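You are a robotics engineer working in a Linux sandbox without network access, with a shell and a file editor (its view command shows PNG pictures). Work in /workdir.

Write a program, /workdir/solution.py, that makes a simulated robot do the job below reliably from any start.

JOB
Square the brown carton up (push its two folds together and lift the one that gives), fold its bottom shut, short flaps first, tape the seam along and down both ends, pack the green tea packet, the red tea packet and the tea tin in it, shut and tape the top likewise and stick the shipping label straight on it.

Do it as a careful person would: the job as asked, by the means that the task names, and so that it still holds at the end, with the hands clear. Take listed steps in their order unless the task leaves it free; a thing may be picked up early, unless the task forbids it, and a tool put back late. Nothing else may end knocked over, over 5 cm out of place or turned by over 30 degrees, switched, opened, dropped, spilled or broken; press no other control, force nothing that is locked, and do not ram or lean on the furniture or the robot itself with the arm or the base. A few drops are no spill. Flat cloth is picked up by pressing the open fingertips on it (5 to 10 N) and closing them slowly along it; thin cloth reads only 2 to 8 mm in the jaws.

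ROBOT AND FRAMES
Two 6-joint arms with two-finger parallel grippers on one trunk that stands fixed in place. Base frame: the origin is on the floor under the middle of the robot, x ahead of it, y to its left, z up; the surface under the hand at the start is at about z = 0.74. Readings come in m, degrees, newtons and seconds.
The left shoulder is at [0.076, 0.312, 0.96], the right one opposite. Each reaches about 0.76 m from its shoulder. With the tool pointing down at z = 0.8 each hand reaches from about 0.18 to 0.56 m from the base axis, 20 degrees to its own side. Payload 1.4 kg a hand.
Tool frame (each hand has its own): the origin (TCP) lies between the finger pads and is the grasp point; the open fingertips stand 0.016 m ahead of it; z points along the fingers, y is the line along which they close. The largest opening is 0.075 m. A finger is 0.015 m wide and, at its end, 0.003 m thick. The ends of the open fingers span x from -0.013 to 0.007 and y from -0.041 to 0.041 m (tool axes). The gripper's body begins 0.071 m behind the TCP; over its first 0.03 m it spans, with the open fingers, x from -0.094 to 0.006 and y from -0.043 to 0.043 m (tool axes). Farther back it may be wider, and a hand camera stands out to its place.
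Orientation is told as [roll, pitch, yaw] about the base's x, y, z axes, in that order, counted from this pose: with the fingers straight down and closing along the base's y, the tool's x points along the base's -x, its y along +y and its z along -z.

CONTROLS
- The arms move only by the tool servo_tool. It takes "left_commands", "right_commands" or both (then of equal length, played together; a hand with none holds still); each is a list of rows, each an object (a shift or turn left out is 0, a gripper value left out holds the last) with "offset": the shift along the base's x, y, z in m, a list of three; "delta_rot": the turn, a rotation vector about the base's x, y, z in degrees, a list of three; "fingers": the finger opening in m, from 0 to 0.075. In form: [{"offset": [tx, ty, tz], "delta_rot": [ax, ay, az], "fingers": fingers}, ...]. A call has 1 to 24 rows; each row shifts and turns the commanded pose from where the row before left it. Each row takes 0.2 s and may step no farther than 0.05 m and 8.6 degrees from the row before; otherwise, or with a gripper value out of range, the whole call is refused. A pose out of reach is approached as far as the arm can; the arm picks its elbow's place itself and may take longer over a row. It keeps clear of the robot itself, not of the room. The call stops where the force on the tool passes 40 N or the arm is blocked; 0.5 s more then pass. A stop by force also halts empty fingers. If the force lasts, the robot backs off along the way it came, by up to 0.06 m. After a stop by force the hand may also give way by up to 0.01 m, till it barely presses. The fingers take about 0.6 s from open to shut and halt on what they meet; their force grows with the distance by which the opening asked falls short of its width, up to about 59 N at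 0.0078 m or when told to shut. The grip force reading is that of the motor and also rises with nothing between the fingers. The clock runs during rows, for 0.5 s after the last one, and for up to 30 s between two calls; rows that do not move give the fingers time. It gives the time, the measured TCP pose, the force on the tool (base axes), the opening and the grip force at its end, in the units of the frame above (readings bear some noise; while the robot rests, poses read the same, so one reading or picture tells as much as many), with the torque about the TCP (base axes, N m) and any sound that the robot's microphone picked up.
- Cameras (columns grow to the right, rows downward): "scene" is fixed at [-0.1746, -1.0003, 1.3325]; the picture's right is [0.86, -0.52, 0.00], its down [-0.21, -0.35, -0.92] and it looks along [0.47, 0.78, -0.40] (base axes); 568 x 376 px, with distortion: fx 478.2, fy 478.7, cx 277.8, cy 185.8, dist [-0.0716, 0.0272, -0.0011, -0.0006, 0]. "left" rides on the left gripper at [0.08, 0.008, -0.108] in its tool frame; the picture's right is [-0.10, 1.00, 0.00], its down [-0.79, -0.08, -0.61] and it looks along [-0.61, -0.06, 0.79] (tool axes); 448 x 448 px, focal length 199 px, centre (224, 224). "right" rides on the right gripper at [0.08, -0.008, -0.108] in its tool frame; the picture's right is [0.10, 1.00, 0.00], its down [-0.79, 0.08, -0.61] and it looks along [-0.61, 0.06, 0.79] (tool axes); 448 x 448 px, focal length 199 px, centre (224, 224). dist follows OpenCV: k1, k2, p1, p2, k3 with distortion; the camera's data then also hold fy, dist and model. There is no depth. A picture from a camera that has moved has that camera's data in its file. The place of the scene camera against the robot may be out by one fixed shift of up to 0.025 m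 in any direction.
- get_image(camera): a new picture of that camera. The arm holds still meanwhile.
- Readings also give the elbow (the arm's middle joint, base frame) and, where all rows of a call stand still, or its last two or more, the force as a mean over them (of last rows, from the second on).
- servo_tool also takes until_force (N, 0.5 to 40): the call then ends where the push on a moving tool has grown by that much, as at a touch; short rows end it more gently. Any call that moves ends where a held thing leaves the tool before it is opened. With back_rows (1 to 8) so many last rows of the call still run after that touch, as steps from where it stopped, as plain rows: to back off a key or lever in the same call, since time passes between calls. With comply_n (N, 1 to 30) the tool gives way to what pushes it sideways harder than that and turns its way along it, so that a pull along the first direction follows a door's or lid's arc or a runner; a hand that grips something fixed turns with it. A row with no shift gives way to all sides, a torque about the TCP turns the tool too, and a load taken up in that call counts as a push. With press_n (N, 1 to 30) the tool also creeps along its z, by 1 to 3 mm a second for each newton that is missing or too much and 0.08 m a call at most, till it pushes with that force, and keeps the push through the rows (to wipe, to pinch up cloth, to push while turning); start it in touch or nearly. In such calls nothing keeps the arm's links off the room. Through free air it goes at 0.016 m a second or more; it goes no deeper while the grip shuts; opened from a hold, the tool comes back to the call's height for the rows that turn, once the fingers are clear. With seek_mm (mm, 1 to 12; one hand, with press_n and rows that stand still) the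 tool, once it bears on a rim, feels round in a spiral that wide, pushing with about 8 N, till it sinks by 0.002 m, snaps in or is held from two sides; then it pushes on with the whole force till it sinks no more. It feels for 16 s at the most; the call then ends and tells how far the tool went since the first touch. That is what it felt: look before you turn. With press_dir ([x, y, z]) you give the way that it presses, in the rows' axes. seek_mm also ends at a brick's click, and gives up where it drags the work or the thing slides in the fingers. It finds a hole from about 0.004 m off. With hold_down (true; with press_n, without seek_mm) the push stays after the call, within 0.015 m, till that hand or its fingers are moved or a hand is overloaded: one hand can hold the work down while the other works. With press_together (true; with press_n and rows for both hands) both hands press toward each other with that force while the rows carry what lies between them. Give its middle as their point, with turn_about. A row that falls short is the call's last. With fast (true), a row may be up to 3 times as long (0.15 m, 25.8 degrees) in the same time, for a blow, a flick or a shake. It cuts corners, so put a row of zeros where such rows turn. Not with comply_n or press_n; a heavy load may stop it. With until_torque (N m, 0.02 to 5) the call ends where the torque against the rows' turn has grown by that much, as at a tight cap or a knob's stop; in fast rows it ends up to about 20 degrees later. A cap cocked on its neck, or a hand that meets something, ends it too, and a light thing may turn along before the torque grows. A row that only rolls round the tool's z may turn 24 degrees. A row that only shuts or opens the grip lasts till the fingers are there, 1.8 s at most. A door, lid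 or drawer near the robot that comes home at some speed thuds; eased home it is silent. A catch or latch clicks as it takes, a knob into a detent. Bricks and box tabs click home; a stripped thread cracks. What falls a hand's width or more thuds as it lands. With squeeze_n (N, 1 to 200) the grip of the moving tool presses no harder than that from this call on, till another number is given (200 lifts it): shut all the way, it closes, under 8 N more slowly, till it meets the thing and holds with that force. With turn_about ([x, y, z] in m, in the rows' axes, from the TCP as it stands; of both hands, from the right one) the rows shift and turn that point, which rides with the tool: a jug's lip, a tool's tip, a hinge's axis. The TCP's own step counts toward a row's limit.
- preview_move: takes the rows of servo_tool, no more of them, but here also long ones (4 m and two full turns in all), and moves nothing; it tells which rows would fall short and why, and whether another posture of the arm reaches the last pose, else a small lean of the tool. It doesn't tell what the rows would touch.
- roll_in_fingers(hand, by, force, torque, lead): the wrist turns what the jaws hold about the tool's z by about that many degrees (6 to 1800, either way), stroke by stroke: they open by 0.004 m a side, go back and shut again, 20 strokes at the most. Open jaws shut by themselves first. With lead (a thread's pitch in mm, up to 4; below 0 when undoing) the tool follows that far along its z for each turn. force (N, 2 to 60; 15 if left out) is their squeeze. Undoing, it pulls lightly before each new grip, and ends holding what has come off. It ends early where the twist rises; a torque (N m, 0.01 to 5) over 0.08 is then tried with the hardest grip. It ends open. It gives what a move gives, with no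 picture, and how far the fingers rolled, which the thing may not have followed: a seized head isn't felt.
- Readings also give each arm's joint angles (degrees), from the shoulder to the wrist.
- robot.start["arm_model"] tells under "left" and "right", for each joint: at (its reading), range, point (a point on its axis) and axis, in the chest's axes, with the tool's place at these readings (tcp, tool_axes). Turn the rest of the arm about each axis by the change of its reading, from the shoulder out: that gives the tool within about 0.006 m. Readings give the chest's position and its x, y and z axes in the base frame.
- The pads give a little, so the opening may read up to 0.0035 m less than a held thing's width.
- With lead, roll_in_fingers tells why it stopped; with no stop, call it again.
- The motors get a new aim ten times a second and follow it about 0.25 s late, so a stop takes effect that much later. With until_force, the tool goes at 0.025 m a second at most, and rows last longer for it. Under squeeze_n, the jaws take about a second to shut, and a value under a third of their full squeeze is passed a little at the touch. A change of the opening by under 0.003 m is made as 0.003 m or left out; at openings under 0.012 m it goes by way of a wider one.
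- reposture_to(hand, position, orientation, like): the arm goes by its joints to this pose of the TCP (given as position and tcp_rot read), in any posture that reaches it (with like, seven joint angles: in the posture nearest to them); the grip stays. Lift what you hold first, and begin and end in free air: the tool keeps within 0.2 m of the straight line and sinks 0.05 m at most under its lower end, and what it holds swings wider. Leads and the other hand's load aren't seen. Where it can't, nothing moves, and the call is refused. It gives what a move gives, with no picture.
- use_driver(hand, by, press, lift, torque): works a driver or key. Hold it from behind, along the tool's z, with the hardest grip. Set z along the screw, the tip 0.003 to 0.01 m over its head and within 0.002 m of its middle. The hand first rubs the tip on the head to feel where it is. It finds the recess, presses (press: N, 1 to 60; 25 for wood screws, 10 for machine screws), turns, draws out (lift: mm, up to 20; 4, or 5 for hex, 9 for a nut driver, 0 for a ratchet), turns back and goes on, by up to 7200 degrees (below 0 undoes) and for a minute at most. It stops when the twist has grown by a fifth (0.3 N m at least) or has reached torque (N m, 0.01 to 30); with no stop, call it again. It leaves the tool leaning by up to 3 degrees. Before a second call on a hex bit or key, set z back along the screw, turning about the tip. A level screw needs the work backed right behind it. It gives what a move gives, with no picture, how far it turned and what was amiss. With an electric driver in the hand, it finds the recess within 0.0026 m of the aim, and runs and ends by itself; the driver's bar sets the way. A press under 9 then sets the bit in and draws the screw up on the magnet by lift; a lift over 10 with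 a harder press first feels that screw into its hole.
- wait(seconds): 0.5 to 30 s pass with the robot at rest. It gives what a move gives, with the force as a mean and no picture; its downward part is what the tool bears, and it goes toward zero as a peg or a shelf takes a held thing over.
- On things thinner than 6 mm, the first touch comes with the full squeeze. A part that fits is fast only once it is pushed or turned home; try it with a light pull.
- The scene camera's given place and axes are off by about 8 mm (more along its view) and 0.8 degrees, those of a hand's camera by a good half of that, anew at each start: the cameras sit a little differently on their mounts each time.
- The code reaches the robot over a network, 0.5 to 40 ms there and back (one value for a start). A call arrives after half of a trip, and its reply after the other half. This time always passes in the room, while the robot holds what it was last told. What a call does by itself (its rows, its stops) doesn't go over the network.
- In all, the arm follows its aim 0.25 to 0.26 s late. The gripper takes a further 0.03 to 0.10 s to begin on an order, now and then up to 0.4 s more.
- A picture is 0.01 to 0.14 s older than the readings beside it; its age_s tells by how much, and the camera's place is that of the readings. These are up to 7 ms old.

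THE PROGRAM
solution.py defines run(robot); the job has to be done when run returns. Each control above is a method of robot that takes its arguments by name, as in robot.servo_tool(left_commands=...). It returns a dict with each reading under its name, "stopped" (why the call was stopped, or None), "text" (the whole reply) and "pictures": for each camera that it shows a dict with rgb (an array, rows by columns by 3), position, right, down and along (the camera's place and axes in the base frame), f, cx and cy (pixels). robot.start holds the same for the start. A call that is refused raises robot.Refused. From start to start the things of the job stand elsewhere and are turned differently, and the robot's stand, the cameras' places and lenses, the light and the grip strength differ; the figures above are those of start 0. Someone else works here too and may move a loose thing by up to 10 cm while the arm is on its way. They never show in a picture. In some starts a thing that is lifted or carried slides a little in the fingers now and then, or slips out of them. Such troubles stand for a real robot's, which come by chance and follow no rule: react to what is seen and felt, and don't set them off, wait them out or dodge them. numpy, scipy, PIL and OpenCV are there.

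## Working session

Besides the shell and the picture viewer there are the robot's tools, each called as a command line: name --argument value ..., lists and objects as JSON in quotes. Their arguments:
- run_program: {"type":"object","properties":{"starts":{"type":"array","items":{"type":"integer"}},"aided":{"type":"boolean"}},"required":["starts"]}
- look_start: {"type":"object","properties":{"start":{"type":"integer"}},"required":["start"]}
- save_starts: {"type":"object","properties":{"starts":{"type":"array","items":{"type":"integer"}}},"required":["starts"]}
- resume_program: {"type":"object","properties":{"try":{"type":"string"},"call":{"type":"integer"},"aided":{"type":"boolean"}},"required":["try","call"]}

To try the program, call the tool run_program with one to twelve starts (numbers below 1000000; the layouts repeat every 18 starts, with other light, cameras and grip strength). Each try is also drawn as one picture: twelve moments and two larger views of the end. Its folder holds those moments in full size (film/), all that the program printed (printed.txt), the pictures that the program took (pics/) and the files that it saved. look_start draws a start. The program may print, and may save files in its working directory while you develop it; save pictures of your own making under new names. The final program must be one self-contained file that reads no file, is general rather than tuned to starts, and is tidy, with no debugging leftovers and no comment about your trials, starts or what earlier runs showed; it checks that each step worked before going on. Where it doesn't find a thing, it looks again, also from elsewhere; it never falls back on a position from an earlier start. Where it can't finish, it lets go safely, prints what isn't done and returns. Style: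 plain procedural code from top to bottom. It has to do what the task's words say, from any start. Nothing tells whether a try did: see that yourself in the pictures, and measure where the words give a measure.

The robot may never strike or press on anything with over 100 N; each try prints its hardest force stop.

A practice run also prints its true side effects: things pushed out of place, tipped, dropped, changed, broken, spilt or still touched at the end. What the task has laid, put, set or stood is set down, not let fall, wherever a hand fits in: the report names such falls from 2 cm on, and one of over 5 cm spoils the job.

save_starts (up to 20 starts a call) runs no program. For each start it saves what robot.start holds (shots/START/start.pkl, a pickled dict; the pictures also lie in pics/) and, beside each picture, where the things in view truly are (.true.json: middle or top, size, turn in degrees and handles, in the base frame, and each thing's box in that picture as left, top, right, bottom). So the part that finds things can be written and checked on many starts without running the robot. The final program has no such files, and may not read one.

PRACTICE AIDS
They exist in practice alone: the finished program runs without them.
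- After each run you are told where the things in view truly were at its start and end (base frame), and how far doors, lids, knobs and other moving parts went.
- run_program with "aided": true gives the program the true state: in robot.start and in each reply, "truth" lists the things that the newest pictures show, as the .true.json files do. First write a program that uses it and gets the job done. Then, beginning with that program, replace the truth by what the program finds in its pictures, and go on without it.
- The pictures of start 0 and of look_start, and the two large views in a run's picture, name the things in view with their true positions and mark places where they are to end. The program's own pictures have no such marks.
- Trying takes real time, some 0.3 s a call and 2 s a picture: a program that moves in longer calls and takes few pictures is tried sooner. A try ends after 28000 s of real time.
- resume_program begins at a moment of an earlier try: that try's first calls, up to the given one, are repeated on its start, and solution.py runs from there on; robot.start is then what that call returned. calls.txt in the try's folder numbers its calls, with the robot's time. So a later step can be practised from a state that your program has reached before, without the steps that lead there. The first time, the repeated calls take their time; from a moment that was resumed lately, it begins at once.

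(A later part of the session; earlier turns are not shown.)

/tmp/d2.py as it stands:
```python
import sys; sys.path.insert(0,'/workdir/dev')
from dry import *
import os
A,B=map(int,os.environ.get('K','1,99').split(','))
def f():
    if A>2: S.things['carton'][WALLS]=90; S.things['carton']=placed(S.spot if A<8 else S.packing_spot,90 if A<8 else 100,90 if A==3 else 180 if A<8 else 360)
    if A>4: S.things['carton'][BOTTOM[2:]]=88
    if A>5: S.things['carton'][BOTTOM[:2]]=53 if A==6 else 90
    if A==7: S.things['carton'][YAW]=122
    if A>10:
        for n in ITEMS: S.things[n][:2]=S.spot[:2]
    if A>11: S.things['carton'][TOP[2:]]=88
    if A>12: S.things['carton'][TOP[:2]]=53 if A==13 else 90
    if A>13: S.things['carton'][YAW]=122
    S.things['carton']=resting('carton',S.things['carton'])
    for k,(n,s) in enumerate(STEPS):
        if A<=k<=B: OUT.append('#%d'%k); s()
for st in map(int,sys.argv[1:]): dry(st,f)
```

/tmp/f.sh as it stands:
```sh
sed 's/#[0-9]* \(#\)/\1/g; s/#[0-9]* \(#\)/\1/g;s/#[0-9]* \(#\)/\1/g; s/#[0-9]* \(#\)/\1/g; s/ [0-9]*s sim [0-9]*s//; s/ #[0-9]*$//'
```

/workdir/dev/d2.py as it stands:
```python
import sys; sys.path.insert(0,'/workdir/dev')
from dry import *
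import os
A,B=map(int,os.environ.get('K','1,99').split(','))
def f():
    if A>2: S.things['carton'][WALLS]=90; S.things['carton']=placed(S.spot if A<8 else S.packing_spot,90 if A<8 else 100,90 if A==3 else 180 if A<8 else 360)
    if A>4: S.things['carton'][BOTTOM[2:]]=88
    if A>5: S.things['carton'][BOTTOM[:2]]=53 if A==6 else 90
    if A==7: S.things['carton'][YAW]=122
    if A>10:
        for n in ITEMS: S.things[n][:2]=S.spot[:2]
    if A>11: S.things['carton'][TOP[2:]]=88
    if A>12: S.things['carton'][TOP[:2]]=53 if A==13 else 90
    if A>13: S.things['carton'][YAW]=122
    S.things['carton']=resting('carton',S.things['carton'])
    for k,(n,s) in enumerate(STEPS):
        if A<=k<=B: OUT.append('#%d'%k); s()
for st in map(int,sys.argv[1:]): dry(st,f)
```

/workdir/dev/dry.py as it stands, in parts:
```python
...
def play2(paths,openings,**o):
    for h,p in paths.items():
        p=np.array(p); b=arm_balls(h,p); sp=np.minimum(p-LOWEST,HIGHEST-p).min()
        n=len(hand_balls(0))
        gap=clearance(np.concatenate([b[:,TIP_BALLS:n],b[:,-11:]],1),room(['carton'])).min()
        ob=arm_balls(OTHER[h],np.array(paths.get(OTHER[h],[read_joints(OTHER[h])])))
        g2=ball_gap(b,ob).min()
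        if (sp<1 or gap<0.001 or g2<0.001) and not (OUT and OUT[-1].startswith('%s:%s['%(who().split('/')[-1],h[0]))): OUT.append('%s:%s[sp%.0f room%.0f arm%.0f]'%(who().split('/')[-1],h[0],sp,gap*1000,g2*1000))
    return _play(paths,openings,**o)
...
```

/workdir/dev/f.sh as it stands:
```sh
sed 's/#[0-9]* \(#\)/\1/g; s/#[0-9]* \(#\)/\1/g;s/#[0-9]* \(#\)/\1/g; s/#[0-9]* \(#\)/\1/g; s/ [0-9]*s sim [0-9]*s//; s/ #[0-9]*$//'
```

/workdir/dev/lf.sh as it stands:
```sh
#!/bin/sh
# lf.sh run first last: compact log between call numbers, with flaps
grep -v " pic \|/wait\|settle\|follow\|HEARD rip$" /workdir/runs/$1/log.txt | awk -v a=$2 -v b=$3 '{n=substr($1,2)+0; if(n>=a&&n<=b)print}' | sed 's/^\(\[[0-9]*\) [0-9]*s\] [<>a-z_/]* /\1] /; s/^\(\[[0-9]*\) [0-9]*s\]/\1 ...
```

```bash
cd /workdir && sed -i 's/g2=ball_gap(b,ob).min()/g2=arms_gap(b,ob).min()/; s/if len(balls)==2 and ball_gap(\*balls.values())<0.003: o.append(.hands%.0f.%(1000\*ball_gap/if len(balls)==2 and arms_gap(*balls.values())<0.003: o.append("hands%.0f"%(1000*arms_gap/' dev/dry.py && K=6,6 sh dev/all.sh dev/d2.py 420 | sh dev/f.sh; cat src/3_vision.py
```

```text
0 spot [420. -96.] #6 roll_tape:r[sp25 room69 arm-1] roll_over_edge:r[sp24 room67 arm0] tape_seam:r[sp20 room55 arm-30] tape_seam:l[sp39 room151 arm-29] withdraw:l[sp36 room180 arm-17]
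1 spot [ 420. -197.] #6 roll_tape:r[sp24 room72 arm-1] roll_over_edge:r[sp23 room70 arm-0] tape_seam:r[sp19 room55 arm-19] tape_seam:l[sp32 room132 arm-19] withdraw:l[sp33 room161 arm-10]
2 spot [420. -93.] #6 roll_tape:r[sp24 room71 arm-2] roll_over_edge:r[sp23 room69 arm0] tape_seam:r[sp19 room58 arm-30] tape_seam:l[sp40 room150 arm-29] withdraw:l[sp36 room176 arm-17]
3 spot [ 420. -186.] #6 roll_tape:r[sp27 room72 arm-1] roll_over_edge:r[sp26 room70 arm-0] tape_seam:r[sp22 room56 arm-24] tape_seam:l[sp37 room130 arm-23] withdraw:l[sp34 room160 arm-13]
4 spot [ 480. -297.] #6 carry:c12{} take:c10{4r:tape g-6(b6)} grip:r[sp19 room-4 arm165]
5 spot [ 420. -103.] #6 roll_tape:r[sp27 room67 arm-1] tape_seam:r[sp23 room54 arm-31] tape_seam:l[sp38 room152 arm-30] withdraw:l[sp35 room180 arm-18]
6 spot [ 420. -246.]
7 spot [ 370. -141.] #6 tape_seam:r[sp17 room19 arm-20] tape_seam:l[sp31 room129 arm-19] withdraw:l[sp28 room150 arm-12]
8 spot [ 420. -103.] #6 roll_tape:r[sp27 room70 arm-1] roll_over_edge:r[sp26 room68 arm0] tape_seam:r[sp22 room57 arm-31] tape_seam:l[sp41 room148 arm-29] withdraw:l[sp37 room181 arm-18]
9 spot [ 425. -229.] #6 tape_seam:r[sp23 room59 arm-6] tape_seam:l[sp16 room128 arm-5]
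10 spot [ 412. -166.] #6 roll_tape:r[sp23 room65 arm-1] roll_over_edge:r[sp23 room63 arm1] tape_seam:r[sp19 room52 arm-29] tape_seam:l[sp39 room130 arm-28] withdraw:l[sp36 room161 arm-17]
11 spot [ 424. -148.] #6 roll_tape:r[sp28 room72 arm-1] roll_over_edge:r[sp27 room70 arm1] tape_seam:r[sp24 room59 arm-31] tape_seam:l[sp40 room151 arm-30] withdraw:l[sp37 room175 arm-18]
12 spot [ 420. -195.] #6 roll_tape:r[sp27 room72 arm-2] roll_over_edge:r[sp26 room70 arm-1] tape_seam:r[sp22 room55 arm-21] tape_seam:l[sp33 room131 arm-20] withdraw:l[sp33 room161 arm-11]
13 spot [ 382. -191.] #6 tape_seam:r[sp17 room19 arm-11] tape_seam:l[sp31 room124 arm-10] withdraw:l[sp28 room150 arm-3]
14 spot [ 439. -161.] #6 roll_tape:r[sp31 room81 arm-2] roll_over_edge:r[sp31 room79 arm-1] tape_seam:r[sp27 room67 arm-31] tape_seam:l[sp39 room145 arm-30] withdraw:l[sp36 room170 arm-17]
15 spot [ 420. -143.] #6 roll_tape:r[sp28 room69 arm-1] roll_over_edge:r[sp27 room66 arm1] tape_seam:r[sp24 room55 arm-29] tape_seam:l[sp40 room131 arm-28] withdraw:l[sp37 room161 arm-17]
# ---------------------------------------------------------------- pictures

def camera_pose(view, calibration):
    errors = calibration[SLOTS[view.camera]]
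    if view.camera == "scene":
        return view.given[0] + errors[:3], turn(errors[3:]) @ view.given[1]
    _, tcp, axes = arm(view.camera, view.joints, errors)
    place, frame = S.mount[view.camera]
    return tcp + axes @ (place + errors[11:14]), axes @ turn(errors[14:]) @ frame


def place_camera(view):
    """Sets a picture's eye and axes from the calibration and the picture's own small error."""
    eye, axes = camera_pose(view, S.calibration)
    view.eye, view.axes = eye + view.error[:3], turn(view.error[3:]) @ axes


def camera_slopes(view):
    """How the camera's place and turn change with the calibration."""
    eye, axes = camera_pose(view, S.calibration)
    slopes = np.zeros((6, 40))
    for k in range(40)[SLOTS[view.camera]]:
        moved, turned = camera_pose(view, S.calibration + 1e-4 * np.eye(40)[k])
        slopes[:, k] = np.r_[moved - eye, turn_between(axes, turned)] / 1e-4
    return slopes


def project(view, points):
    local = (points - view.eye) @ view.axes
    depth = np.maximum(local[..., 2], 0.01)
    x, y, lens = local[..., 0] / depth, local[..., 1] / depth, view.lens
    if lens.get("dist") is not None:
        k1, k2, p1, p2, k3 = lens["dist"]
        square = np.minimum(x * x + y * y, 2)
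        scale = 1 + square * (k1 + square * (k2 + square * k3))
        x, y = (x * scale + 2 * p1 * x * y + p2 * (square + 2 * x * x), y * scale + p1 * (square + 2 * y * y) + 2 * p2 * x * y)
    return np.stack([lens["f"] * x + lens["cx"] - 0.5, lens.get("fy", lens["f"]) * y + lens["cy"] - 0.5], -1)


def pixel(image, places, *layer):
    x = np.clip(places[..., 0] + 0.5, 0, image.shape[1] - 1).astype(int)
    y = np.clip(places[..., 1] + 0.5, 0, image.shape[0] - 1).astype(int)
    return image[(y, x) + layer]


def mask_robot(view):
    """Marks the part of a picture that shows neither arm."""
    free = np.zeros(view.rgb.shape[:2], np.uint8)
    free[4:-4, 4:-4] = 1
    for hand, (joints, opening) in view.arms.items():
        if hand == view.camera:
            _, tcp, axes = arm(hand, joints)
            finger = np.array([(0.009, -0.002, 0.019), (0.009, 0.006, 0.019), (-0.011, -0.002, 0.019), (0.012, 0.026, -0.052),
                               (0.012, 0.026, -0.07), (0.012, -0.002, -0.07), (-0.07, -0.002, -0.07)]) + opening / 2 * Y
            for side in (-1, 1):
                cv2.fillConvexPoly(free, cv2.convexHull(project(view, tcp + finger * [1, side, 1] @ axes.T).astype(np.int32)), 0)
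            continue
        balls = arm_balls(hand, joints, opening)
        balls = np.vstack([balls[:len(hand_balls(0))], balls[-11:], [np.r_[FEET[hand] - k * Z, 0.05] for k in (-0.03, 0.02, 0.08)]])
        for ball, place in zip(balls, project(view, balls[:, :3])):
            depth = (ball[:3] - view.eye) @ view.axes[:, 2]
            if depth > 0.04:
                cv2.circle(free, (int(place[0]), int(place[1])), int(view.lens["f"] * (ball[3] + 0.006) / depth), 0, -1)
    view.free = free > 0


def make_view(camera, picture):
    rgb = picture["rgb"] if camera == "scene" else picture["rgb"][:290]
    shade = np.log(cv2.GaussianBlur(rgb.astype(np.float32), (0, 0), 0.7) + 12)
    grey = shade.mean(2, keepdims=True)
    axes = Rotation.from_matrix(np.array([picture[k] for k in ("right", "down", "along")]).T).as_matrix()
    view = SimpleNamespace(camera=camera, rgb=rgb, lens=picture, given=(np.array(picture["position"]), axes),
                           shade=0.7 * grey + 2 * (shade - grey), error=np.zeros(6), maps={},
                           arms={hand: (read_joints(hand), S.reply[hand + "_finger_gap"]) for hand in SIDES})
    if camera != "scene":
        tcp, tool = reading(camera)
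        place, frame = S.mount.setdefault(camera, (tool.T @ (view.given[0] - tcp), tool.T @ axes))
        view.joints = solve(camera, view.given[0] - axes @ frame.T @ place, axes @ frame.T, NOMINAL)[0]
    place_camera(view)
    mask_robot(view)
    return view


def snap(camera):
    return make_view(camera, S.robot.get_image(camera=camera)["pictures"][camera])


def in_field(hand, points):
    """Whether a hand's camera points at one of these points."""
    eye, axes = camera_pose(SimpleNamespace(camera=hand, joints=read_joints(hand)), S.calibration)
    x, y, z = ((points - eye) @ axes).T
    return np.any((np.abs(x) < 1.2 * z) & (y > -1.2 * z) & (y < 0.4 * z))


def ramp(value, low, high):
    return np.clip((value - low) / (high - low), 0, 1)


def colour_map(view, colour):
    """How well each pixel fits a colour, from 0 to 1."""
    if colour not in view.maps:
        hue, depth, light = cv2.split(cv2.cvtColor(cv2.blur(view.rgb.astype(np.float32) / 255, (3, 3)), cv2.COLOR_RGB2HSV))
        if colour == "black":
            fits = ramp(light, 0.45, 0.3) * ramp(depth, 0.6, 0.45)
        elif colour == "white":
            fits = ramp(light, 0.45, 0.65) * ramp(depth, 0.25, 0.15)
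        else:
            middle, width, least = {"card": (32, 12, 0.3), "tape": (30, 12, 0.6), "yellow": (53, 10, 0.42),
                                    "red": (0, 14, 0.35), "green": (130, 35, 0.3)}[colour]
            fits = ramp(np.abs(wrap(hue - middle)), width + 4, width - 4) * ramp(depth, least - 0.08, least + 0.08) * ramp(light, 0.1, 0.2)
        view.maps[colour] = fits.astype(np.float16)
    return view.maps[colour]


def edge_map(view, blur):
    """How near each pixel is to an edge, from 0 to 255, for eight directions of the edge."""
    if blur not in view.maps:
        across, down = (cv2.Sobel(view.shade, cv2.CV_32F, k, 1 - k, scale=0.25) for k in (1, 0))
        rise = [np.linalg.norm(swing(down, -across, 22.5 * k), axis=2).astype(np.float32) for k in range(8)]
        reach = np.ones((int(blur) // 2 * 2 + 1,) * 2, np.uint8)
        edges = [(255 * ramp(rise[k] - 2 * rise[k - 4], 0.03, 0.13)).astype(np.uint8) for k in range(8)]
        view.maps[blur] = np.dstack([cv2.GaussianBlur(cv2.dilate(edge, reach), (0, 0), blur / 2) for edge in edges])
    return view.maps[blur]


def normals(view, points, directions):
    places = project(view, points)
    return places, unit((project(view, points + 0.001 * directions) - places)[..., ::-1] * [-1, 1] + 1e-9)


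def edge_steps(view, places, normal, reach):
    """The picture's contrast along each normal, at every half pixel within reach."""
    steps = np.arange(-reach - 1, reach + 1.1, 0.5)
    line = places[:, None] + steps[:, None] * normal[:, None]
    shade = sum(cv2.remap(view.shade, (line + k * normal[:, None, ::-1] * [1, -1]).astype(np.float32), None,
                          cv2.INTER_LINEAR, borderMode=cv2.BORDER_REPLICATE) for k in (-1.5, 0, 1.5)) / 3
    return steps[2:-2], np.linalg.norm(shade[:, 4:] - shade[:, :-4], axis=2)


def match_edges(view, points, directions, reach):
    """The pixels from each point to the picture's edge, their weights, and pixels per m moved."""
    places, normal = normals(view, points, directions)
    steps, contrast = edge_steps(view, places, normal, reach + 1)
    before, middle, after = contrast[:, :-2], contrast[:, 1:-1], contrast[:, 2:]
    merit = (middle >= before) * (middle > after) * np.minimum(middle, 0.25) * np.exp(-1.4 * (steps[1:-1] / reach) ** 2)
    best = np.arange(len(points)), merit.argmax(1)
    miss = steps[1:-1][best[1]] + np.clip((after - before)[best] / ((2 * middle - before - after)[best] + 1e-9), -1, 1) / 4
    weight = ramp(middle[best], 0.04, 0.12) * (merit[best] > 0) / (1 + (miss / (0.35 * reach)) ** 2)
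    slopes = np.stack([((project(view, points + 1e-4 * axis) - places) * normal).sum(1) / 1e-4 for axis in EYE], 1)
    return miss, weight, slopes


def in_sight(view, points, solids):
    sight = pixel(view.free, project(view, points))
    sight[sight] = ~hidden(view.eye, points[sight], solids + ROBOT_BODY)
    return sight


# ---------------------------------------------------------------- finding things

def features(view, solids, blockers, most=120):
    """The edge points that a picture should show, and points inside the solids by colour."""
    points, directions = outline(solids)
    shown = np.flatnonzero(~hidden(view.eye, points, solids + blockers))
    shown = shown[::len(shown) // most + 1]
    patches = {}
    for s in solids:
        if s.colour:
            inner = s.centre + (rim(s.half, s.round)[:, :3] * 0.75) @ s.axes.T
            patches[s.colour] = np.vstack([patches.get(s.colour, inner[:0]), inner[~hidden(view.eye, inner, blockers + [b for b in solids if b.colour != s.colour])]])
    return points[shown], directions[shown], {colour: p[::len(p) * 3 // most + 1] for colour, p in patches.items() if len(p)}


def evidence(view, feature, pivot, moves, blur):
    """How well a picture bears each move (shift and turn about a pivot) of the features out."""
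    points, directions, patches = feature
    turns = np.swapaxes(turn(moves[:, 3:]), 1, 2).astype(np.float32)
    shifts = (pivot + moves[:, None, :3]).astype(np.float32)
    places, normal = normals(view, (points - pivot) @ turns + shifts, directions @ turns)
    direction = np.round(heading(normal) / 22.5 - 4).astype(int) % 8
    score = ((pixel(edge_map(view, blur), places, direction) / 255 - 0.25) * pixel(view.free, places)).sum(1) / max(len(points), 40)
    for colour, inner in patches.items():
        places = project(view, (inner - pivot) @ turns + shifts)
        score += ((pixel(colour_map(view, colour), places) - 0.45) * pixel(view.free, places)).sum(1) / max(len(inner), 15) / len(patches)
    return score


def anneal(score, moves, fine):
    """The best move: tries the given ones, then ever closer round the best of them."""
    random = np.random.default_rng(0)
    for blur, scale, keep in ((8, 4, 24), (6, 2, 12), (4, 1, 6), (2, 0.5, 3), (2, 0, 1)):
        scores = np.concatenate([score(part, blur) for part in np.array_split(moves, len(moves) // 500 + 1)])
        best = moves[np.argsort(-scores)[:keep]]
        moves = np.vstack([best, np.repeat(best, 12 + 120 // keep, 0) + scale * fine * random.normal(size=(keep * (12 + 120 // keep), 6))])
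    return best[0], scores.max()


def search(views, name, reach, twist):
    """Looks for a thing on the table, within a reach and a turn of where it is thought to be."""
    state = S.things[name]
    blockers = all_solids([name]) + ROBOT_BODY if np.max(reach) < 0.05 else []
    shown = [(view, features(view, solids_of(name), blockers)) for view in views]
    moves = np.random.default_rng(0).uniform(-1, 1, (int(300 + 12000 * np.max(reach)), 6)) * np.r_[reach * np.ones(2), 0, 0, 0, twist]
    moves[0] = 0
    move, score = anneal(lambda moves, blur: sum(evidence(view, feature, state[:3], moves, blur) for view, feature in shown),
                         moves, np.array([0.0025, 0.0025, 0, 0, 0, min(twist / 4, 2)]))
    state[:6] += move
    return score


def align(view, slack=0):
    """Turns and shifts a picture's camera till the known things fit; they may be off by `slack`."""
    view.error = np.zeros(6)
    place_camera(view)
    slopes = camera_slopes(view)
    spread = slopes @ np.linalg.inv(S.information) @ slopes.T + np.diag(PICTURE_DOUBT ** 2 + [slack ** 2, slack ** 2, 0, 0, 0, 0])
    shown = [features(view, solids_of(name), all_solids([name]), 70) for name in S.things]
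    moves = np.random.default_rng(0).multivariate_normal(np.zeros(6), spread, 1500)
    view.error = -anneal(lambda moves, blur: sum(evidence(view, feature, view.eye, moves, blur) for feature in shown),
                         moves, np.minimum(np.sqrt(np.diag(spread)) / 4, [0.0015] * 3 + [0.3] * 3))[0]
    place_camera(view)
    mask_robot(view)


PICTURE_DOUBT = np.array([0.0012] * 3 + [0.22] * 3)


def fit(views, doubts, reaches=(4, 3, 3, 2, 2), learn=False):
    """Fits things to the pictures' edges; `doubts` tells how far off each one's state may be.

    Gives for each thing the share of its edges that was found and how unsure its state stays.
    With `learn` the calibration keeps what the pictures tell about it."""
    free = [(name, k) for name, doubt in doubts.items() for k in np.flatnonzero(doubt)]
    first = 40 + len(free)
    size = first + 6 * len(views)
    calibration = S.calibration.copy()
    for view in views:
        eye, axes = camera_pose(view, calibration)
        view.error = np.r_[view.eye - eye, turn_between(axes, view.axes)]
    offset = np.r_[np.zeros(first), np.concatenate([view.error for view in views])]
    slopes = [camera_slopes(view) for view in views]
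    for reach in reaches:
        doubt = [[doubts[name][k] for name, k in free]]
        for view in views:
            stray = np.sqrt(1 + np.mean((view.error / PICTURE_DOUBT) ** 2) / 2)
            doubt.append(PICTURE_DOUBT * (0.1 if view.camera == "scene" else stray))
        normal = np.diag(np.r_[np.zeros(40), np.concatenate(doubt) ** -2.0])
        normal[:40, :40] = S.information
        pull = -normal @ offset
        solids, found = all_solids(), {}
        for view in views:
            place_camera(view)
        for name in doubts:
            points, directions = outline(solids_of(name))
            columns = [40 + i for i, (owner, _) in enumerate(free) if owner == name]
            motion = np.zeros((len(points), 3, len(columns)))
            for i, k in enumerate(np.flatnonzero(doubts[name])):
                nudged = S.things[name] + 1e-4 * np.eye(len(S.things[name]))[k]
                motion[:, :, i] = (outline(solids_of(name, nudged))[0] - points) / 1e-4
            weights = [np.zeros(5)]
            for i, view in enumerate(views):
                sight = in_sight(view, points, solids)
                if sight.any():
                    miss, weight, slope = match_edges(view, points[sight], directions[sight], reach)
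                    camera = -np.hstack([slope, np.radians(np.cross(points[sight] - view.eye, slope))])
                    rows = np.hstack([camera @ slopes[i], np.einsum("ni,nik->nk", slope, motion[sight]), camera])
                    used = np.r_[0:40, columns, first + 6 * i:first + 6 * i + 6].astype(int)
                    normal[np.ix_(used, used)] += rows.T @ (weight[:, None] * rows)
                    pull[used] += rows.T @ (weight * miss)
                    weights.append(weight)
            found[name] = np.concatenate(weights).mean()
        step = np.linalg.solve(normal, pull)
        offset += step
        S.calibration = calibration + offset[:40]
        for (name, k), change in zip(free, step[40:]):
            S.things[name][k] += change
        for view, error in zip(views, offset[first:].reshape(-1, 6)):
            view.error = error
    for view in views:
        place_camera(view)
    spread = np.linalg.inv(normal)
    unsure = {name: np.zeros(len(doubt)) for name, doubt in doubts.items()}
    for i, (name, k) in enumerate(free):
        unsure[name][k] = np.sqrt(spread[40 + i, 40 + i])
    if learn:
        S.information = np.linalg.inv(spread[:40, :40] + np.diag((0.02 * CALIBRATION_DOUBT) ** 2))
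    else:
        S.calibration = calibration
    return found, unsure


def calibrate_mount(hand, views):
    """Finds how a hand's camera sits from the edges of its own fingers."""
    lines = np.array([[(7, 2.6, 16), (8.5, 6.4, -12.1)], [(8.5, 6.4, -12.1), (9.8, 22.5, -53.5)], [(-7.2, 0, 13.3), (-33.1, 0, -24.4)]]) / 1000
    share = np.linspace(0.1, 0.9, 16)[:, None, None]
    finger = (lines[:, 0] + share * (lines[:, 1] - lines[:, 0])).reshape(-1, 3) + views[0].arms[hand][1] / 2 * Y
    points = np.vstack([finger, finger * [1, -1, 1]])
    directions = np.tile(unit(lines[:, 1] - lines[:, 0]), (32, 1)) * np.repeat([[1, 1, 1], [1, -1, 1]], 48, 0)
    slots = slice(SLOTS[hand].start + 11, SLOTS[hand].stop)
    errors, prior = np.zeros(6), np.diag(CALIBRATION_DOUBT[slots] ** -2)
    for reach in (40, 15, 4, 3, 2, 2):
        eye, axes = S.mount[hand][0] + errors[:3], turn(errors[3:]) @ S.mount[hand][1]
        views = [SimpleNamespace(shade=view.shade, lens=view.lens, eye=eye, axes=axes) for view in views]
        matches = [match_edges(view, points, directions, reach) for view in views]
        rows = -np.hstack([matches[0][2], np.radians(np.cross(points - eye, matches[0][2]))])
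        if reach > 4:
            contrast = np.mean([np.minimum(edge_steps(view, *normals(view, points, directions), reach)[1], 0.4) for view in views], 0)
            shifts = np.random.default_rng(0).normal(size=(6000, 3)) * reach * 0.00016
            steps = np.clip(2 * (shifts @ rows[:, :3].T + reach) + 0.5, 0, 4 * reach).astype(int)
            errors[:3] += shifts[cv2.blur(contrast, (9, 1))[np.arange(len(points)), steps].mean(1).argmax()]
        else:
            normal = prior + np.mean([rows.T @ (weight[:, None] * rows) for _, weight, _ in matches], 0)
            errors += np.linalg.solve(normal, np.mean([rows.T @ (weight * miss) for miss, weight, _ in matches], 0) - prior @ errors)
    S.calibration[slots] = errors
    S.information[slots, slots] = np.linalg.inv(np.linalg.inv(normal) + np.diag([0.0006 ** 2] * 3 + [0.2 ** 2] * 3))
```

```bash
cd /workdir && for d in runs/062_start* runs/061_start*; do echo $d; grep -B2 -A2 "HEARD.*snap" $d/log.txt | cut -c1-170 | head -12; done | head -70; cat dev/sv.py
```

```text
runs/062_start18
runs/062_start20
runs/062_start21
[359 577s] ##   look carton 0.7 slr 0.49 (426 -178 865) r180 p0 y123.1 w88.3 [94 82 90 90|0 0 0 0] TRUE (430 -182 866) r180 p-0 y122.3 w88.1 [90 90 90 90|nan 2 -0 nan] cp
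[359 577s] ##   grip tape gun [179.  33.  77.] (354 -80 955) r91 p48 y-56.9 TRUE (323 -32 1095) y-54.0 t93 h[ 279.   30. 1152.]
[360 584s] ##   HEARD snap
[360 584s] l/tape_seam/approach/travel/follow r e=[-21  -3 -12]/4 F=[-3  2 -8] g22 (430 -182 866) r180 p-0 y122.3 w88.1 [90 90 90 90|nan 2 -0 nan] (510 -334 1125) y-59.0 
[361 587s] l/tape_seam/approach/travel/follow l e=[-2  4 -5]/1 F=[ 3 -4  2] g75 (430 -182 866) r180 p-0 y122.4 w88.1 [90 90 90 90|-0 nan -0 nan] (511 -334 1126) y-59.0 t8
--
[407 635s] ##   look carton 0.6 slr 0.52 (431 -172 865) r180 p0 y126.3 w88.3 [93 83 90 90|0 0 0 0] TRUE (435 -176 866) r180 p-0 y126.0 w88.1 [90 90 90 90|nan 1 0 nan] cpu
[407 635s] ##   grip tape gun [178.  34.  78.] (356 -62 964) r92 p40 y-53.5 TRUE (313 -3 1095) y-52.0 t93 h[ 262.   62. 1141.]
[408 642s] ##   HEARD snap
[408 642s] l/tape_seam/approach/travel/follow r e=[-21  -4 -12]/4 F=[-4  1 -8] g22 (435 -176 866) r180 p-0 y126.0 w88.1 [90 90 90 90|nan 1 0 nan] (526 -323 1123) y-57.0 t
[409 645s] l/tape_seam/approach/travel/follow l e=[-1  4  0]/1 F=[ 4 -4  2] g75 (435 -176 866) r180 p-0 y125.9 w88.1 [90 90 90 90|nan 1 0 nan] (526 -322 1123) y-57.0 t88 
--
runs/062_start22
runs/062_start25
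[366 564s] seal/tape_seam/roll_tape/move r e=[ 3 -3  0]/1 F=[-2  7 -4] g22 (368 -154 866) r180 p-0 y123.8 w87.6 [90 90 90 90|3 nan -0 nan] (262 15 996) y-56.0 t92 h[ 215.
[367 565s] seal/tape_seam/roll_tape/move r e=[ 3 -3 -1]/0 F=[-2  6 -3] g22 (368 -154 866) r180 p-0 y123.9 w87.6 [90 90 90 90|3 nan -0 nan] (272 -1 1005) y-56.0 t92 h[ 229
[368 566s] ##   HEARD snap
[368 566s] seal/tape_seam/roll_tape/move r e=[ 2 -5  0]/1 F=[-5  8 -3] g22 (371 -156 866) r180 p-0 y124.7 w87.6 [90 90 90 90|2 nan -0 nan] (280 -16 1013) y-55.0 t92 h[ 24
[369 569s] seal/tape_seam/move r e=[ -3 -19  -6]/4 F=[ -3  -6 -11] g22 (371 -156 866) r180 p-0 y124.9 w87.6 [90 90 90 90|2 nan -0 nan] (241 36 1060) y-58.0 t88 h[ 203.   
runs/062_start28
[366 559s] seal/tape_seam/roll_tape/move r e=[ 2 -3  0]/0 F=[-2  6 -6] g22 (426 -163 866) r180 p-0 y123.6 w87.6 [90 90 90 90|nan nan -0 nan] (317 7 997) y-55.0 t92 h[ 270
[367 560s] seal/tape_seam/roll_tape/move r e=[ 3 -3  0]/0 F=[-2  8 -3] g22 (426 -163 866) r180 p-0 y123.6 w87.6 [90 90 90 90|nan nan -0 nan] (328 -9 1007) y-55.0 t92 h[ 2
[368 562s] ##   HEARD snap
[368 562s] seal/tape_seam/roll_tape/move r e=[ 1 -4  0]/0 F=[-2  6 -5] g22 (428 -164 866) r180 p-0 y124.6 w87.6 [90 90 90 90|nan nan -0 nan] (337 -25 1014) y-55.0 t92 h[ 
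[369 565s] seal/tape_seam/move r e=[ -6 -59 -12]/10 F=[  5 -15 -20] g22 (430 -163 866) r180 p-0 y124.6 w87.6 [90 90 90 90|nan nan -0 nan] (299 -3 1048) y-67.0 t84 h[ 267.
runs/062_start31
runs/062_start32
[354 562s] ##   look carton 0.6 slr 0.49 (453 -141 865) r180 p0 y126.7 w87.6 [83 82 90 90|0 0 0 0] TRUE (452 -143 866) r180 p-0 y126.0 w87.5 [90 90 90 90|0 2 -0 nan] cpu1
[354 562s] ##   grip tape gun [186.  32.  63.] (377 -52 954) r91 p47 y-56.1 TRUE (343 -2 1092) y-55.0 t92 h[ 300.   61. 1148.]
[355 569s] ##   HEARD snap
[355 569s] l/tape_seam/approach/travel/follow r e=[-21  -2 -12]/4 F=[-4  1 -8] g22 (452 -143 866) r180 p-0 y126.0 w87.5 [90 90 90 90|0 2 -0 nan] (543 -285 1121) y-58.0 t8
[356 572s] l/tape_seam/approach/travel/follow l e=[ 5  6 -4]/1 F=[ 3 -4  1] g75 (442 -151 866) r180 p-0 y126.2 w87.5 [90 90 90 90|1 1 -0 nan] (544 -285 1122) y-58.0 t88 h
--
[405 623s] ##   look carton 0.6 slr 0.54 (469 -148 865) r180 p0 y132.8 w87.9 [83 82 90 90|0 0 0 0] TRUE (469 -149 866) r180 p-0 y132.3 w87.5 [90 90 90 90|nan 2 -0 nan] cp
[405 623s] ##   grip tape gun [190.  30.  61.] (358 -55 953) r87 p43 y-54.7 TRUE (319 2 1089) y-50.0 t91 h[ 270.   62. 1142.]
[406 631s] ##   HEARD snap
[406 631s] l/tape_seam/approach/travel/follow r e=[-20   1 -12]/4 F=[-2  0 -4] g22 (469 -149 866) r180 p-0 y132.3 w87.5 [90 90 90 90|nan 2 -0 nan] (575 -280 1124) y-46.0 
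[407 634s] l/tape_seam/approach/travel/follow l e=[-1  3  0]/1 F=[ 4 -4  2] g75 (469 -149 866) r180 p-0 y132.3 w87.5 [90 90 90 90|-0 nan -0 nan] (574 -280 1124) y-46.0 t9
--
runs/062_start34
runs/062_start35
runs/061_start1
[840 1229s] seal/tape_seam/roll_tape/move r e=[ 3 -5  2]/1 F=[-6  3 -2] g22 (425 -197 792) r0 p0 y124.2 w87.5 [nan 90 nan nan|90 90 90 90] (311 -23 940) y-53.0 t92 h[260.
[841 1230s] seal/tape_seam/roll_tape/move r e=[ 4 -4  2]/1 F=[-5  4 -1] g22 (425 -197 792) r0 p0 y124.2 w87.5 [nan 90 nan nan|90 90 90 90] (313 -22 928) y-53.0 t91 h[261.
[842 1231s] ##   HEARD rip, snap, rip
[842 1231s] seal/tape_seam/roll_tape/move r e=[ 2 -5  0]/1 F=[-5  4 -2] g22 (425 -197 792) r0 p0 y124.2 w87.5 [nan 90 nan nan|90 90 90 90] (312 -23 914) y-54.0 t91 h[261.
[843 1232s] ##   HEARD snap, rip, snap, rip
[843 1232s] seal/tape_seam/roll_tape/move r e=[ 4 -2  1]/1 F=[-3  7 -5] g22 (425 -197 792) r0 p0 y124.2 w87.5 [nan 90 nan nan|90 90 90 90] (322 -38 925) y-53.0 t92 h[274.
[844 1234s] seal/tape_seam/move r e=[ 2 -4 -3]/1 F=[ 0 -4 -5] g22 (425 -197 792) r0 p-0 y124.1 w87.5 [nan 90 nan nan|90 90 90 90] (306 -15 961) y-54.0 t91 h[ 267.   40. 1
--
[846 1237s] seal/tape_seam/withdraw/move l e=[ 1  1 -3]/1 F=[ 3 -1 -1] g0 (425 -197 792) r0 p-0 y124.1 w87.5 [nan 90 nan nan|90 90 90 90] (306 -15 960) y-54.0 t91 h[ 267.
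[847 1242s] seal/tape_seam/park/follow l e=[-3  2  0]/1 F=[2 0 2] g0 (425 -197 792) r0 p-0 y124.1 w87.5 [nan 90 nan nan|90 90 90 90] (306 -15 961) y-54.0 t91 h[ 267.   40
[848 1243s] ##   HEARD snap
[848 1243s] seal/tape_seam/move r e=[ 5 -1 -2]/1 F=[ 2 -1 -6] g22 (425 -197 792) r0 p-0 y124.0 w87.5 [nan 90 nan nan|90 90 90 90] (302 -4 1047) y-53.0 t92 h[ 262.   51. 1
"""offline survey: sv.py run..."""
import pickle,sys,cv2,glob,json,os,time,numpy as np
sys.path.insert(0,'/workdir/dev')
import main as M
from main import *
import spy,ov
def truths(T,packets=None):
    o={}
    c=spy.true_carton(T)
    if c is not None: o['carton']=c[:2]
    if 'tea tin' in T: o['tea tin']=np.array(T['tea tin']['centre'][:2])
    if 'shipping label' in T: o['feeder']=np.array(T['shipping label']['centre'][:2])
    if 'red tape gun' in T and T['red tape gun'].get('handles'): o['tape gun']=np.array(T['red tape gun']['handles'][0][:2])
    return o
def errs(T):
    o=[]
    for n,p in truths(T).items():
        e=S.things[n][:2]-p
        if n=='tape gun': e=(S.things[n][:3]+axes_of(S.things[n])@[-0.228,0.036,0])[:2]-p
        o.append('%s%s'%(n[:5],(e*1000).round().astype(int)))
    return ' '.join(o).replace('  ',' ')
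def views_of(run):
    f=[f for f in glob.glob(f'/workdir/runs/{run}/state_*_1.pkl')][0]; D=pickle.load(open(f,'rb')); vars(S).clear(); vars(S).update(D['S'])
    done=dict(S.things),S.calibration.copy()
    pics=sorted(glob.glob(f'/workdir/runs/{run}/pics/*.png'),key=lambda f:int(os.path.basename(f).split('_')[0]))
    pics=[p for p in pics if int(os.path.basename(p).split('_')[0])>0]
    J={h:np.array([SIDES[h]*15,-25,105,60,90,0.]) for h in SIDES}; V=[]; S.calibration=np.zeros(40); ns=0
    for k,p in enumerate(pics):
        cam=os.path.basename(p)[:-4].split('_')[1]; d=json.load(open(p[:-3]+'json')); d['rgb']=cv2.imread(p)[:,:,::-1].copy()
        jj=dict(J)
        if cam!='scene':
            ax=Rotation.from_matrix(np.array([d[k] for k in("right","down","along")]).T).as_matrix(); pl,fr=S.mount[cam]
            last=jj[cam]=solve(cam,np.array(d['position'])-ax@fr.T@pl,ax@fr.T,NOMINAL)[0]
        elif ns==0: jj['right']=last
        S.reply={}
        for h in SIDES:
            _,t,a=arm(h,jj[h],NOMINAL); S.reply|={h+'_position':t,h+'_tcp_rot':Rotation.from_matrix(a*[-1,1,-1]).as_euler('xyz',degrees=True),h+'_finger_gap':0.075}
        V.append(make_view(cam,d)); ns+=cam=='scene'
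        if ns==2: break
    return V,D,done
if __name__=='__main__':
    for run in sys.argv[1:]:
        V,D,done=views_of(run); S.things,S.calibration=done; print(run,len(V),'was',errs(D['all']),flush=True)
        if os.environ.get('R'):
            t=time.time(); f=recognise(V); print('    now',errs(D['all']),' '.join('%.2f'%x for x in f.values()),'%.0fs'%(time.time()-t),flush=True)
            if os.environ['R']=='2': ov.sheet([ov.draw(v) for v in V],4,(400,260))
```

```bash
cd /workdir && ls runs/061_start1 | head -30; ls runs/061_start1/pics | tail -42 | tr '\n' ' '; sh dev/lf.sh 061_start1 832 850 b 220
```

```text
calls.txt
film
film.png
log.txt
look_761.pkl
look_767.pkl
look_778.pkl
look_780.pkl
look_785.pkl
look_803.pkl
look_854.pkl
look_868.pkl
look_875.pkl
look_892.pkl
look_896.pkl
look_900.pkl
look_917.pkl
look_947.pkl
notes.txt
pics
printed.txt
solution.py
state_1275.7_869_14.pkl
state_1305.4_893_15.pkl
state_1388.1_948_16.pkl
state_1393.5_951_17.pkl
856_scene.json 856_scene.png 857_left.json 857_left.png 858_right.json 858_right.png 909_scene.json 909_scene.png 910_right.json 910_right.png 922_scene.json 922_scene.png 923_left.json 923_left.png 924_right.json 924_right.png 929_scene.json 929_scene.png 930_left.json 930_left.png 931_right.json 931_right.png 946_scene.json 946_scene.png 947_left.json 947_left.png 948_right.json 948_right.png 951_scene.json 951_scene.png 952_left.json 952_left.png 955_scene.json 955_scene.png 956_left.json 956_left.png 971_scene.json 971_scene.png 972_left.json 972_left.png 973_right.json 973_right.png [832] r [-1 5 -5]/1 [0 0 4] g22 (423 -194 792) r0 y123.6 w87.5 [? 90 ? ?] (378 -126 1002) y-53.0 t92
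[833] r [-2 0 -5]/0 [0 -3 1] g22 (423 -194 792) r0 y123.6 w87.5 [? 90 ? ?] (347 -84 992) y-54.0 t91
[834] r [-1 2 -5]/1 [1 -3 2] g22 (423 -194 792) r0 y123.6 w87.5 [? 90 ? ?] (329 -53 986) y-55.0 t91
[835] r [-4 13 -12]/3 [-1 -4 -4] g22 (423 -194 792) r0 y123.6 w87.5 [? 90 ? ?] (317 -30 977) y-54.0 t92
[836] r [-1 2 -9]/0 [0 -4 -4] g22 (423 -194 792) r0 y123.6 w87.5 [? 90 ? ?] (311 -21 969) y-54.0 t91
[837] r [0 -1 -7]/0 [-2 0 -2] g22 (423 -194 792) r0 y123.6 w87.5 [? 90 ? ?] (309 -19 955) y-54.0 t91
[838] r [0 0 -8]/1 [-4 4 -3] g22 (423 -194 792) r0 y123.6 w87.5 [? 90 ? ?] (310 -20 953) y-54.0 t92
[839] r [0 -6 -1]/1 [-4 4 -2] g22 (425 -197 792) r0 y124.2 w87.5 [? 90 ? ?] (310 -23 950) y-54.0 t92
[840] r [3 -5 2]/1 [-6 3 -2] g22 (425 -197 792) r0 y124.2 w87.5 [? 90 ? ?] (311 -23 940) y-53.0 t92
[841] r [4 -4 2]/1 [-5 4 -1] g22 (425 -197 792) r0 y124.2 w87.5 [? 90 ? ?] (313 -22 928) y-53.0 t91
[842] ## HEARD rip, snap, rip
[842] r [2 -5 0]/1 [-5 4 -2] g22 (425 -197 792) r0 y124.2 w87.5 [? 90 ? ?] (312 -23 914) y-54.0 t91
[843] ## HEARD snap, rip, snap, rip
[843] r [4 -2 1]/1 [-3 7 -5] g22 (425 -197 792) r0 y124.2 w87.5 [? 90 ? ?] (322 -38 925) y-53.0 t92
[844] r [2 -4 -3]/1 [0 -4 -5] g22 (425 -197 792) r0 y124.1 w87.5 [? 90 ? ?] (306 -15 961) y-54.0 t91
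[845] l [1 2 -2]/1 [0 0 -2] (425 -197 792) r0 y124.1 w87.5 [? 90 ? ?] (306 -16 960) y-54.0 t91
[846] l [1 1 -3]/1 [3 -1 -1] (425 -197 792) r0 y124.1 w87.5 [? 90 ? ?] (306 -15 960) y-54.0 t91
[848] ## HEARD snap
[848] r [5 -1 -2]/1 [2 -1 -6] g22 (425 -197 792) r0 y124.0 w87.5 [? 90 ? ?] (302 -4 1047) y-53.0 t92
[848] ## adapt 7.8
```

```bash
cd /workdir && cat dev/mont.py | head -30; python dev/mont.py 061_start1 '909,910,922,923,924,973' 3 1.0
```

```text
import sys,cv2,glob,numpy as np,os
# mont.py run pattern [cols] [scale] [x0 y0 x1 y1] ; pattern may be comma list of indexes
run=sorted(glob.glob(f'/workdir/runs/{sys.argv[1]}*'))[-1]
fs=[]
for pat in sys.argv[2].split(','):
    fs+=sorted(glob.glob(f'{run}/{pat}' if '/' in pat or pat.endswith('g') else f'{run}/pics/{pat}*.png'))
cols=int(sys.argv[3]) if len(sys.argv)>3 else 3
sc=float(sys.argv[4]) if len(sys.argv)>4 else 1
ims=[]
for f in fs:
    im=cv2.imread(f)
    if len(sys.argv)>5:
        x0,y0,x1,y1=map(int,sys.argv[5:9]); im=im[y0:y1,x0:x1]
    im=cv2.resize(im,None,fx=sc,fy=sc,interpolation=cv2.INTER_CUBIC if sc>1 else cv2.INTER_AREA)
    cv2.putText(im,os.path.basename(f)[:-4],(3,14),0,0.5,(0,255,255),1)
    ims.append(im)
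H=max(i.shape[0] for i in ims);W=max(i.shape[1] for i in ims)
rows=(len(ims)+cols-1)//cols
M=np.zeros((rows*H,cols*W,3),np.uint8)
for k,i in enumerate(ims): M[k//cols*H:k//cols*H+i.shape[0],k%cols*W:k%cols*W+i.shape[1]]=i
cv2.imwrite('/workdir/pics/a.png',M); print(len(ims),M.shape)
6 (896, 1704, 3)
```

View /workdir/pics/a.png

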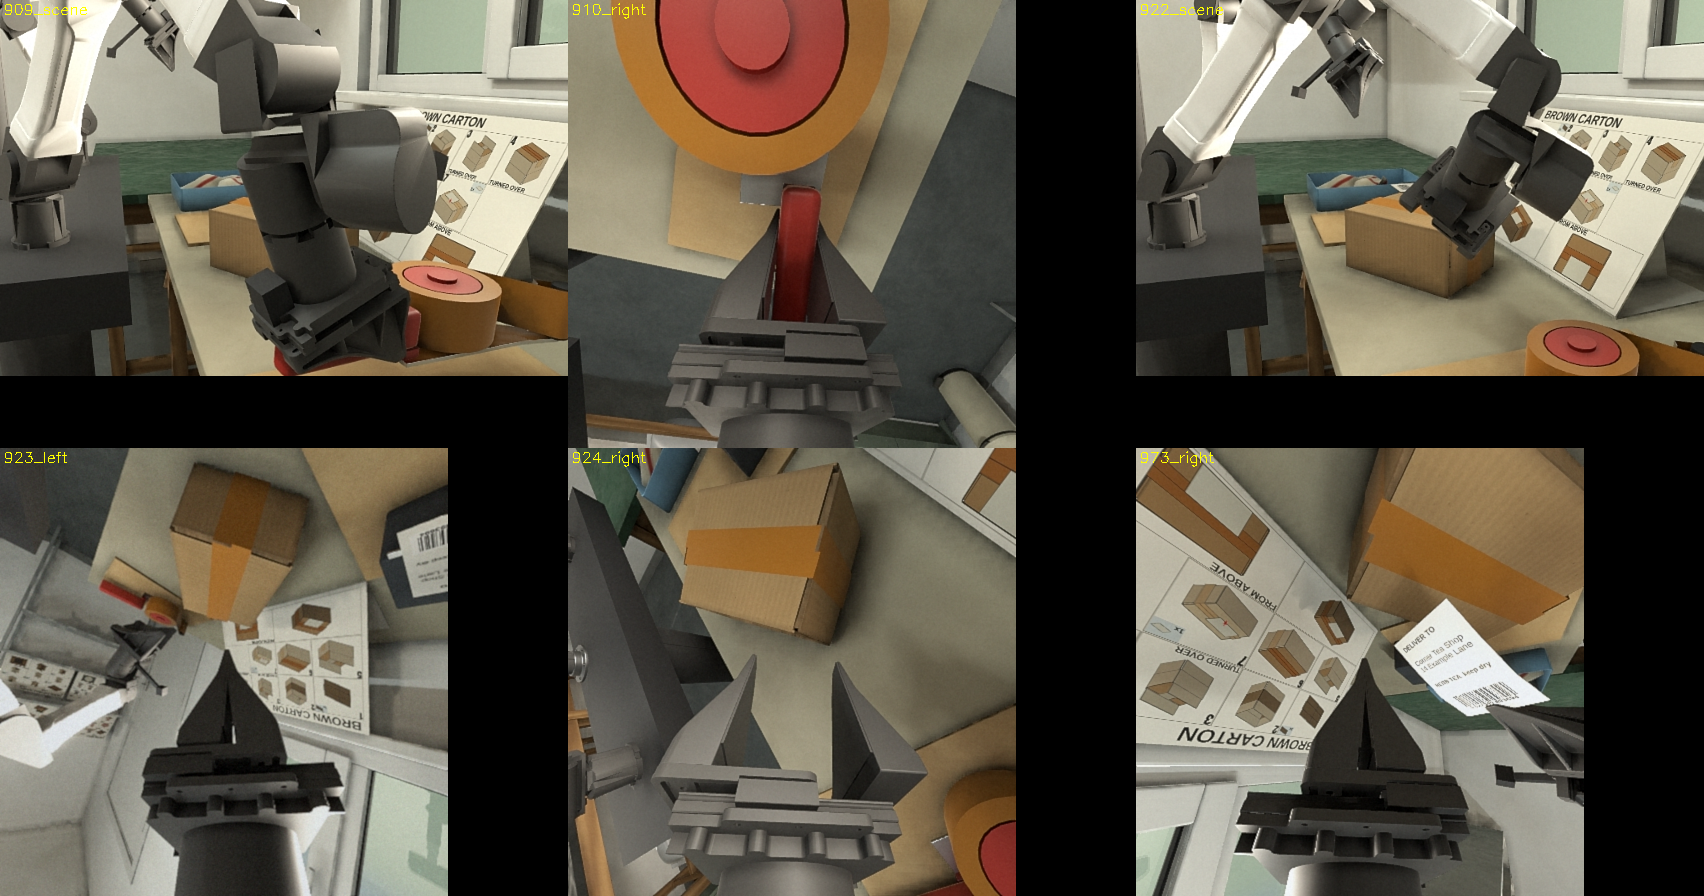

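```bash
cd /workdir && python dev/mont.py 061_start1 '923,924' 2 3.2 100 0 340 210; ls runs/061_start1/pics/*.png | tail -5; tail -5 runs/061_start1/notes.txt | cut -c1-200
```

```text
2 (672, 1536, 3)
runs/061_start1/pics/955_scene.png
runs/061_start1/pics/956_left.png
runs/061_start1/pics/971_scene.png
runs/061_start1/pics/972_left.png
runs/061_start1/pics/973_right.png
[900 1314s]   look feeder 0.9 sl 0.63 (520 60 747) r0 p0 y-1.0 TRUE (516 65 823) y-90.0 t0 cpu1
[917 1342s]   look carton 0.8 slr 0.40 (424 -205 792) r0 p0 y123.5 w86.3 [90 90 90 90|90 90 90 90] TRUE (425 -197 792) r0 p-0 y124.1 w87.5 [nan 90 nan nan|90 90 90 90] cpu1
[947 1387s]   look label 0.6 sr 0.67 (447 -184 844) r0 p0 y304.4 TRUE (447 -180 845) y-145.0 t0 cpu0
[948 1388s] === step 16 draw the hands back
[952 1394s] end (425 -197 792) r0 p-0 y124.2 w87.5 [nan 90 nan nan|90 90 90 90]
```

View /workdir/pics/a.png

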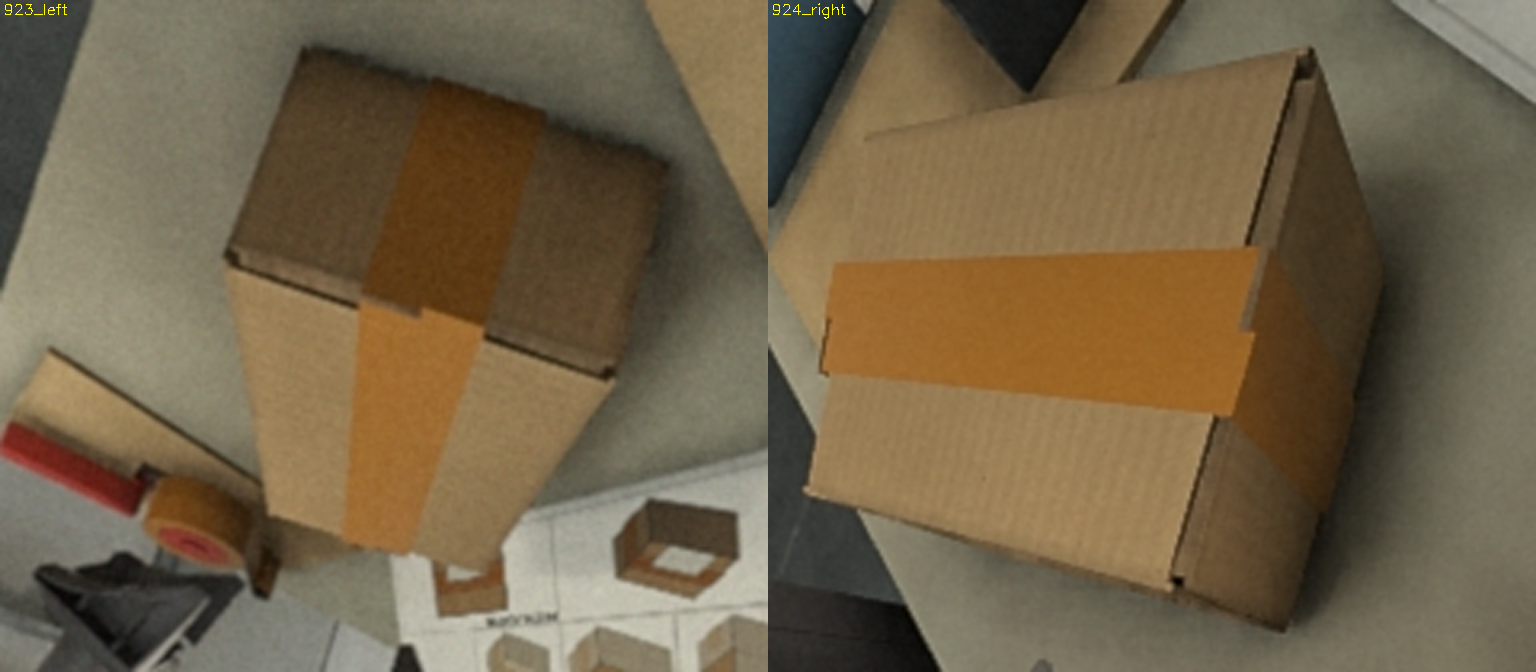

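```bash
cd /workdir && R=2 python dev/sv.py 062_start35
```

```text
062_start35 15 was carto[-5 21] tea t[-14 -21] feede[-14 -21] tape [ 8 22]
    now carto[-10 -1] tea t[-10 -3] feede[-10 -3] tape [ 8 35] 0.39 0.57 0.58 0.52 0.68 0.58 0.63 0.55 16s
```

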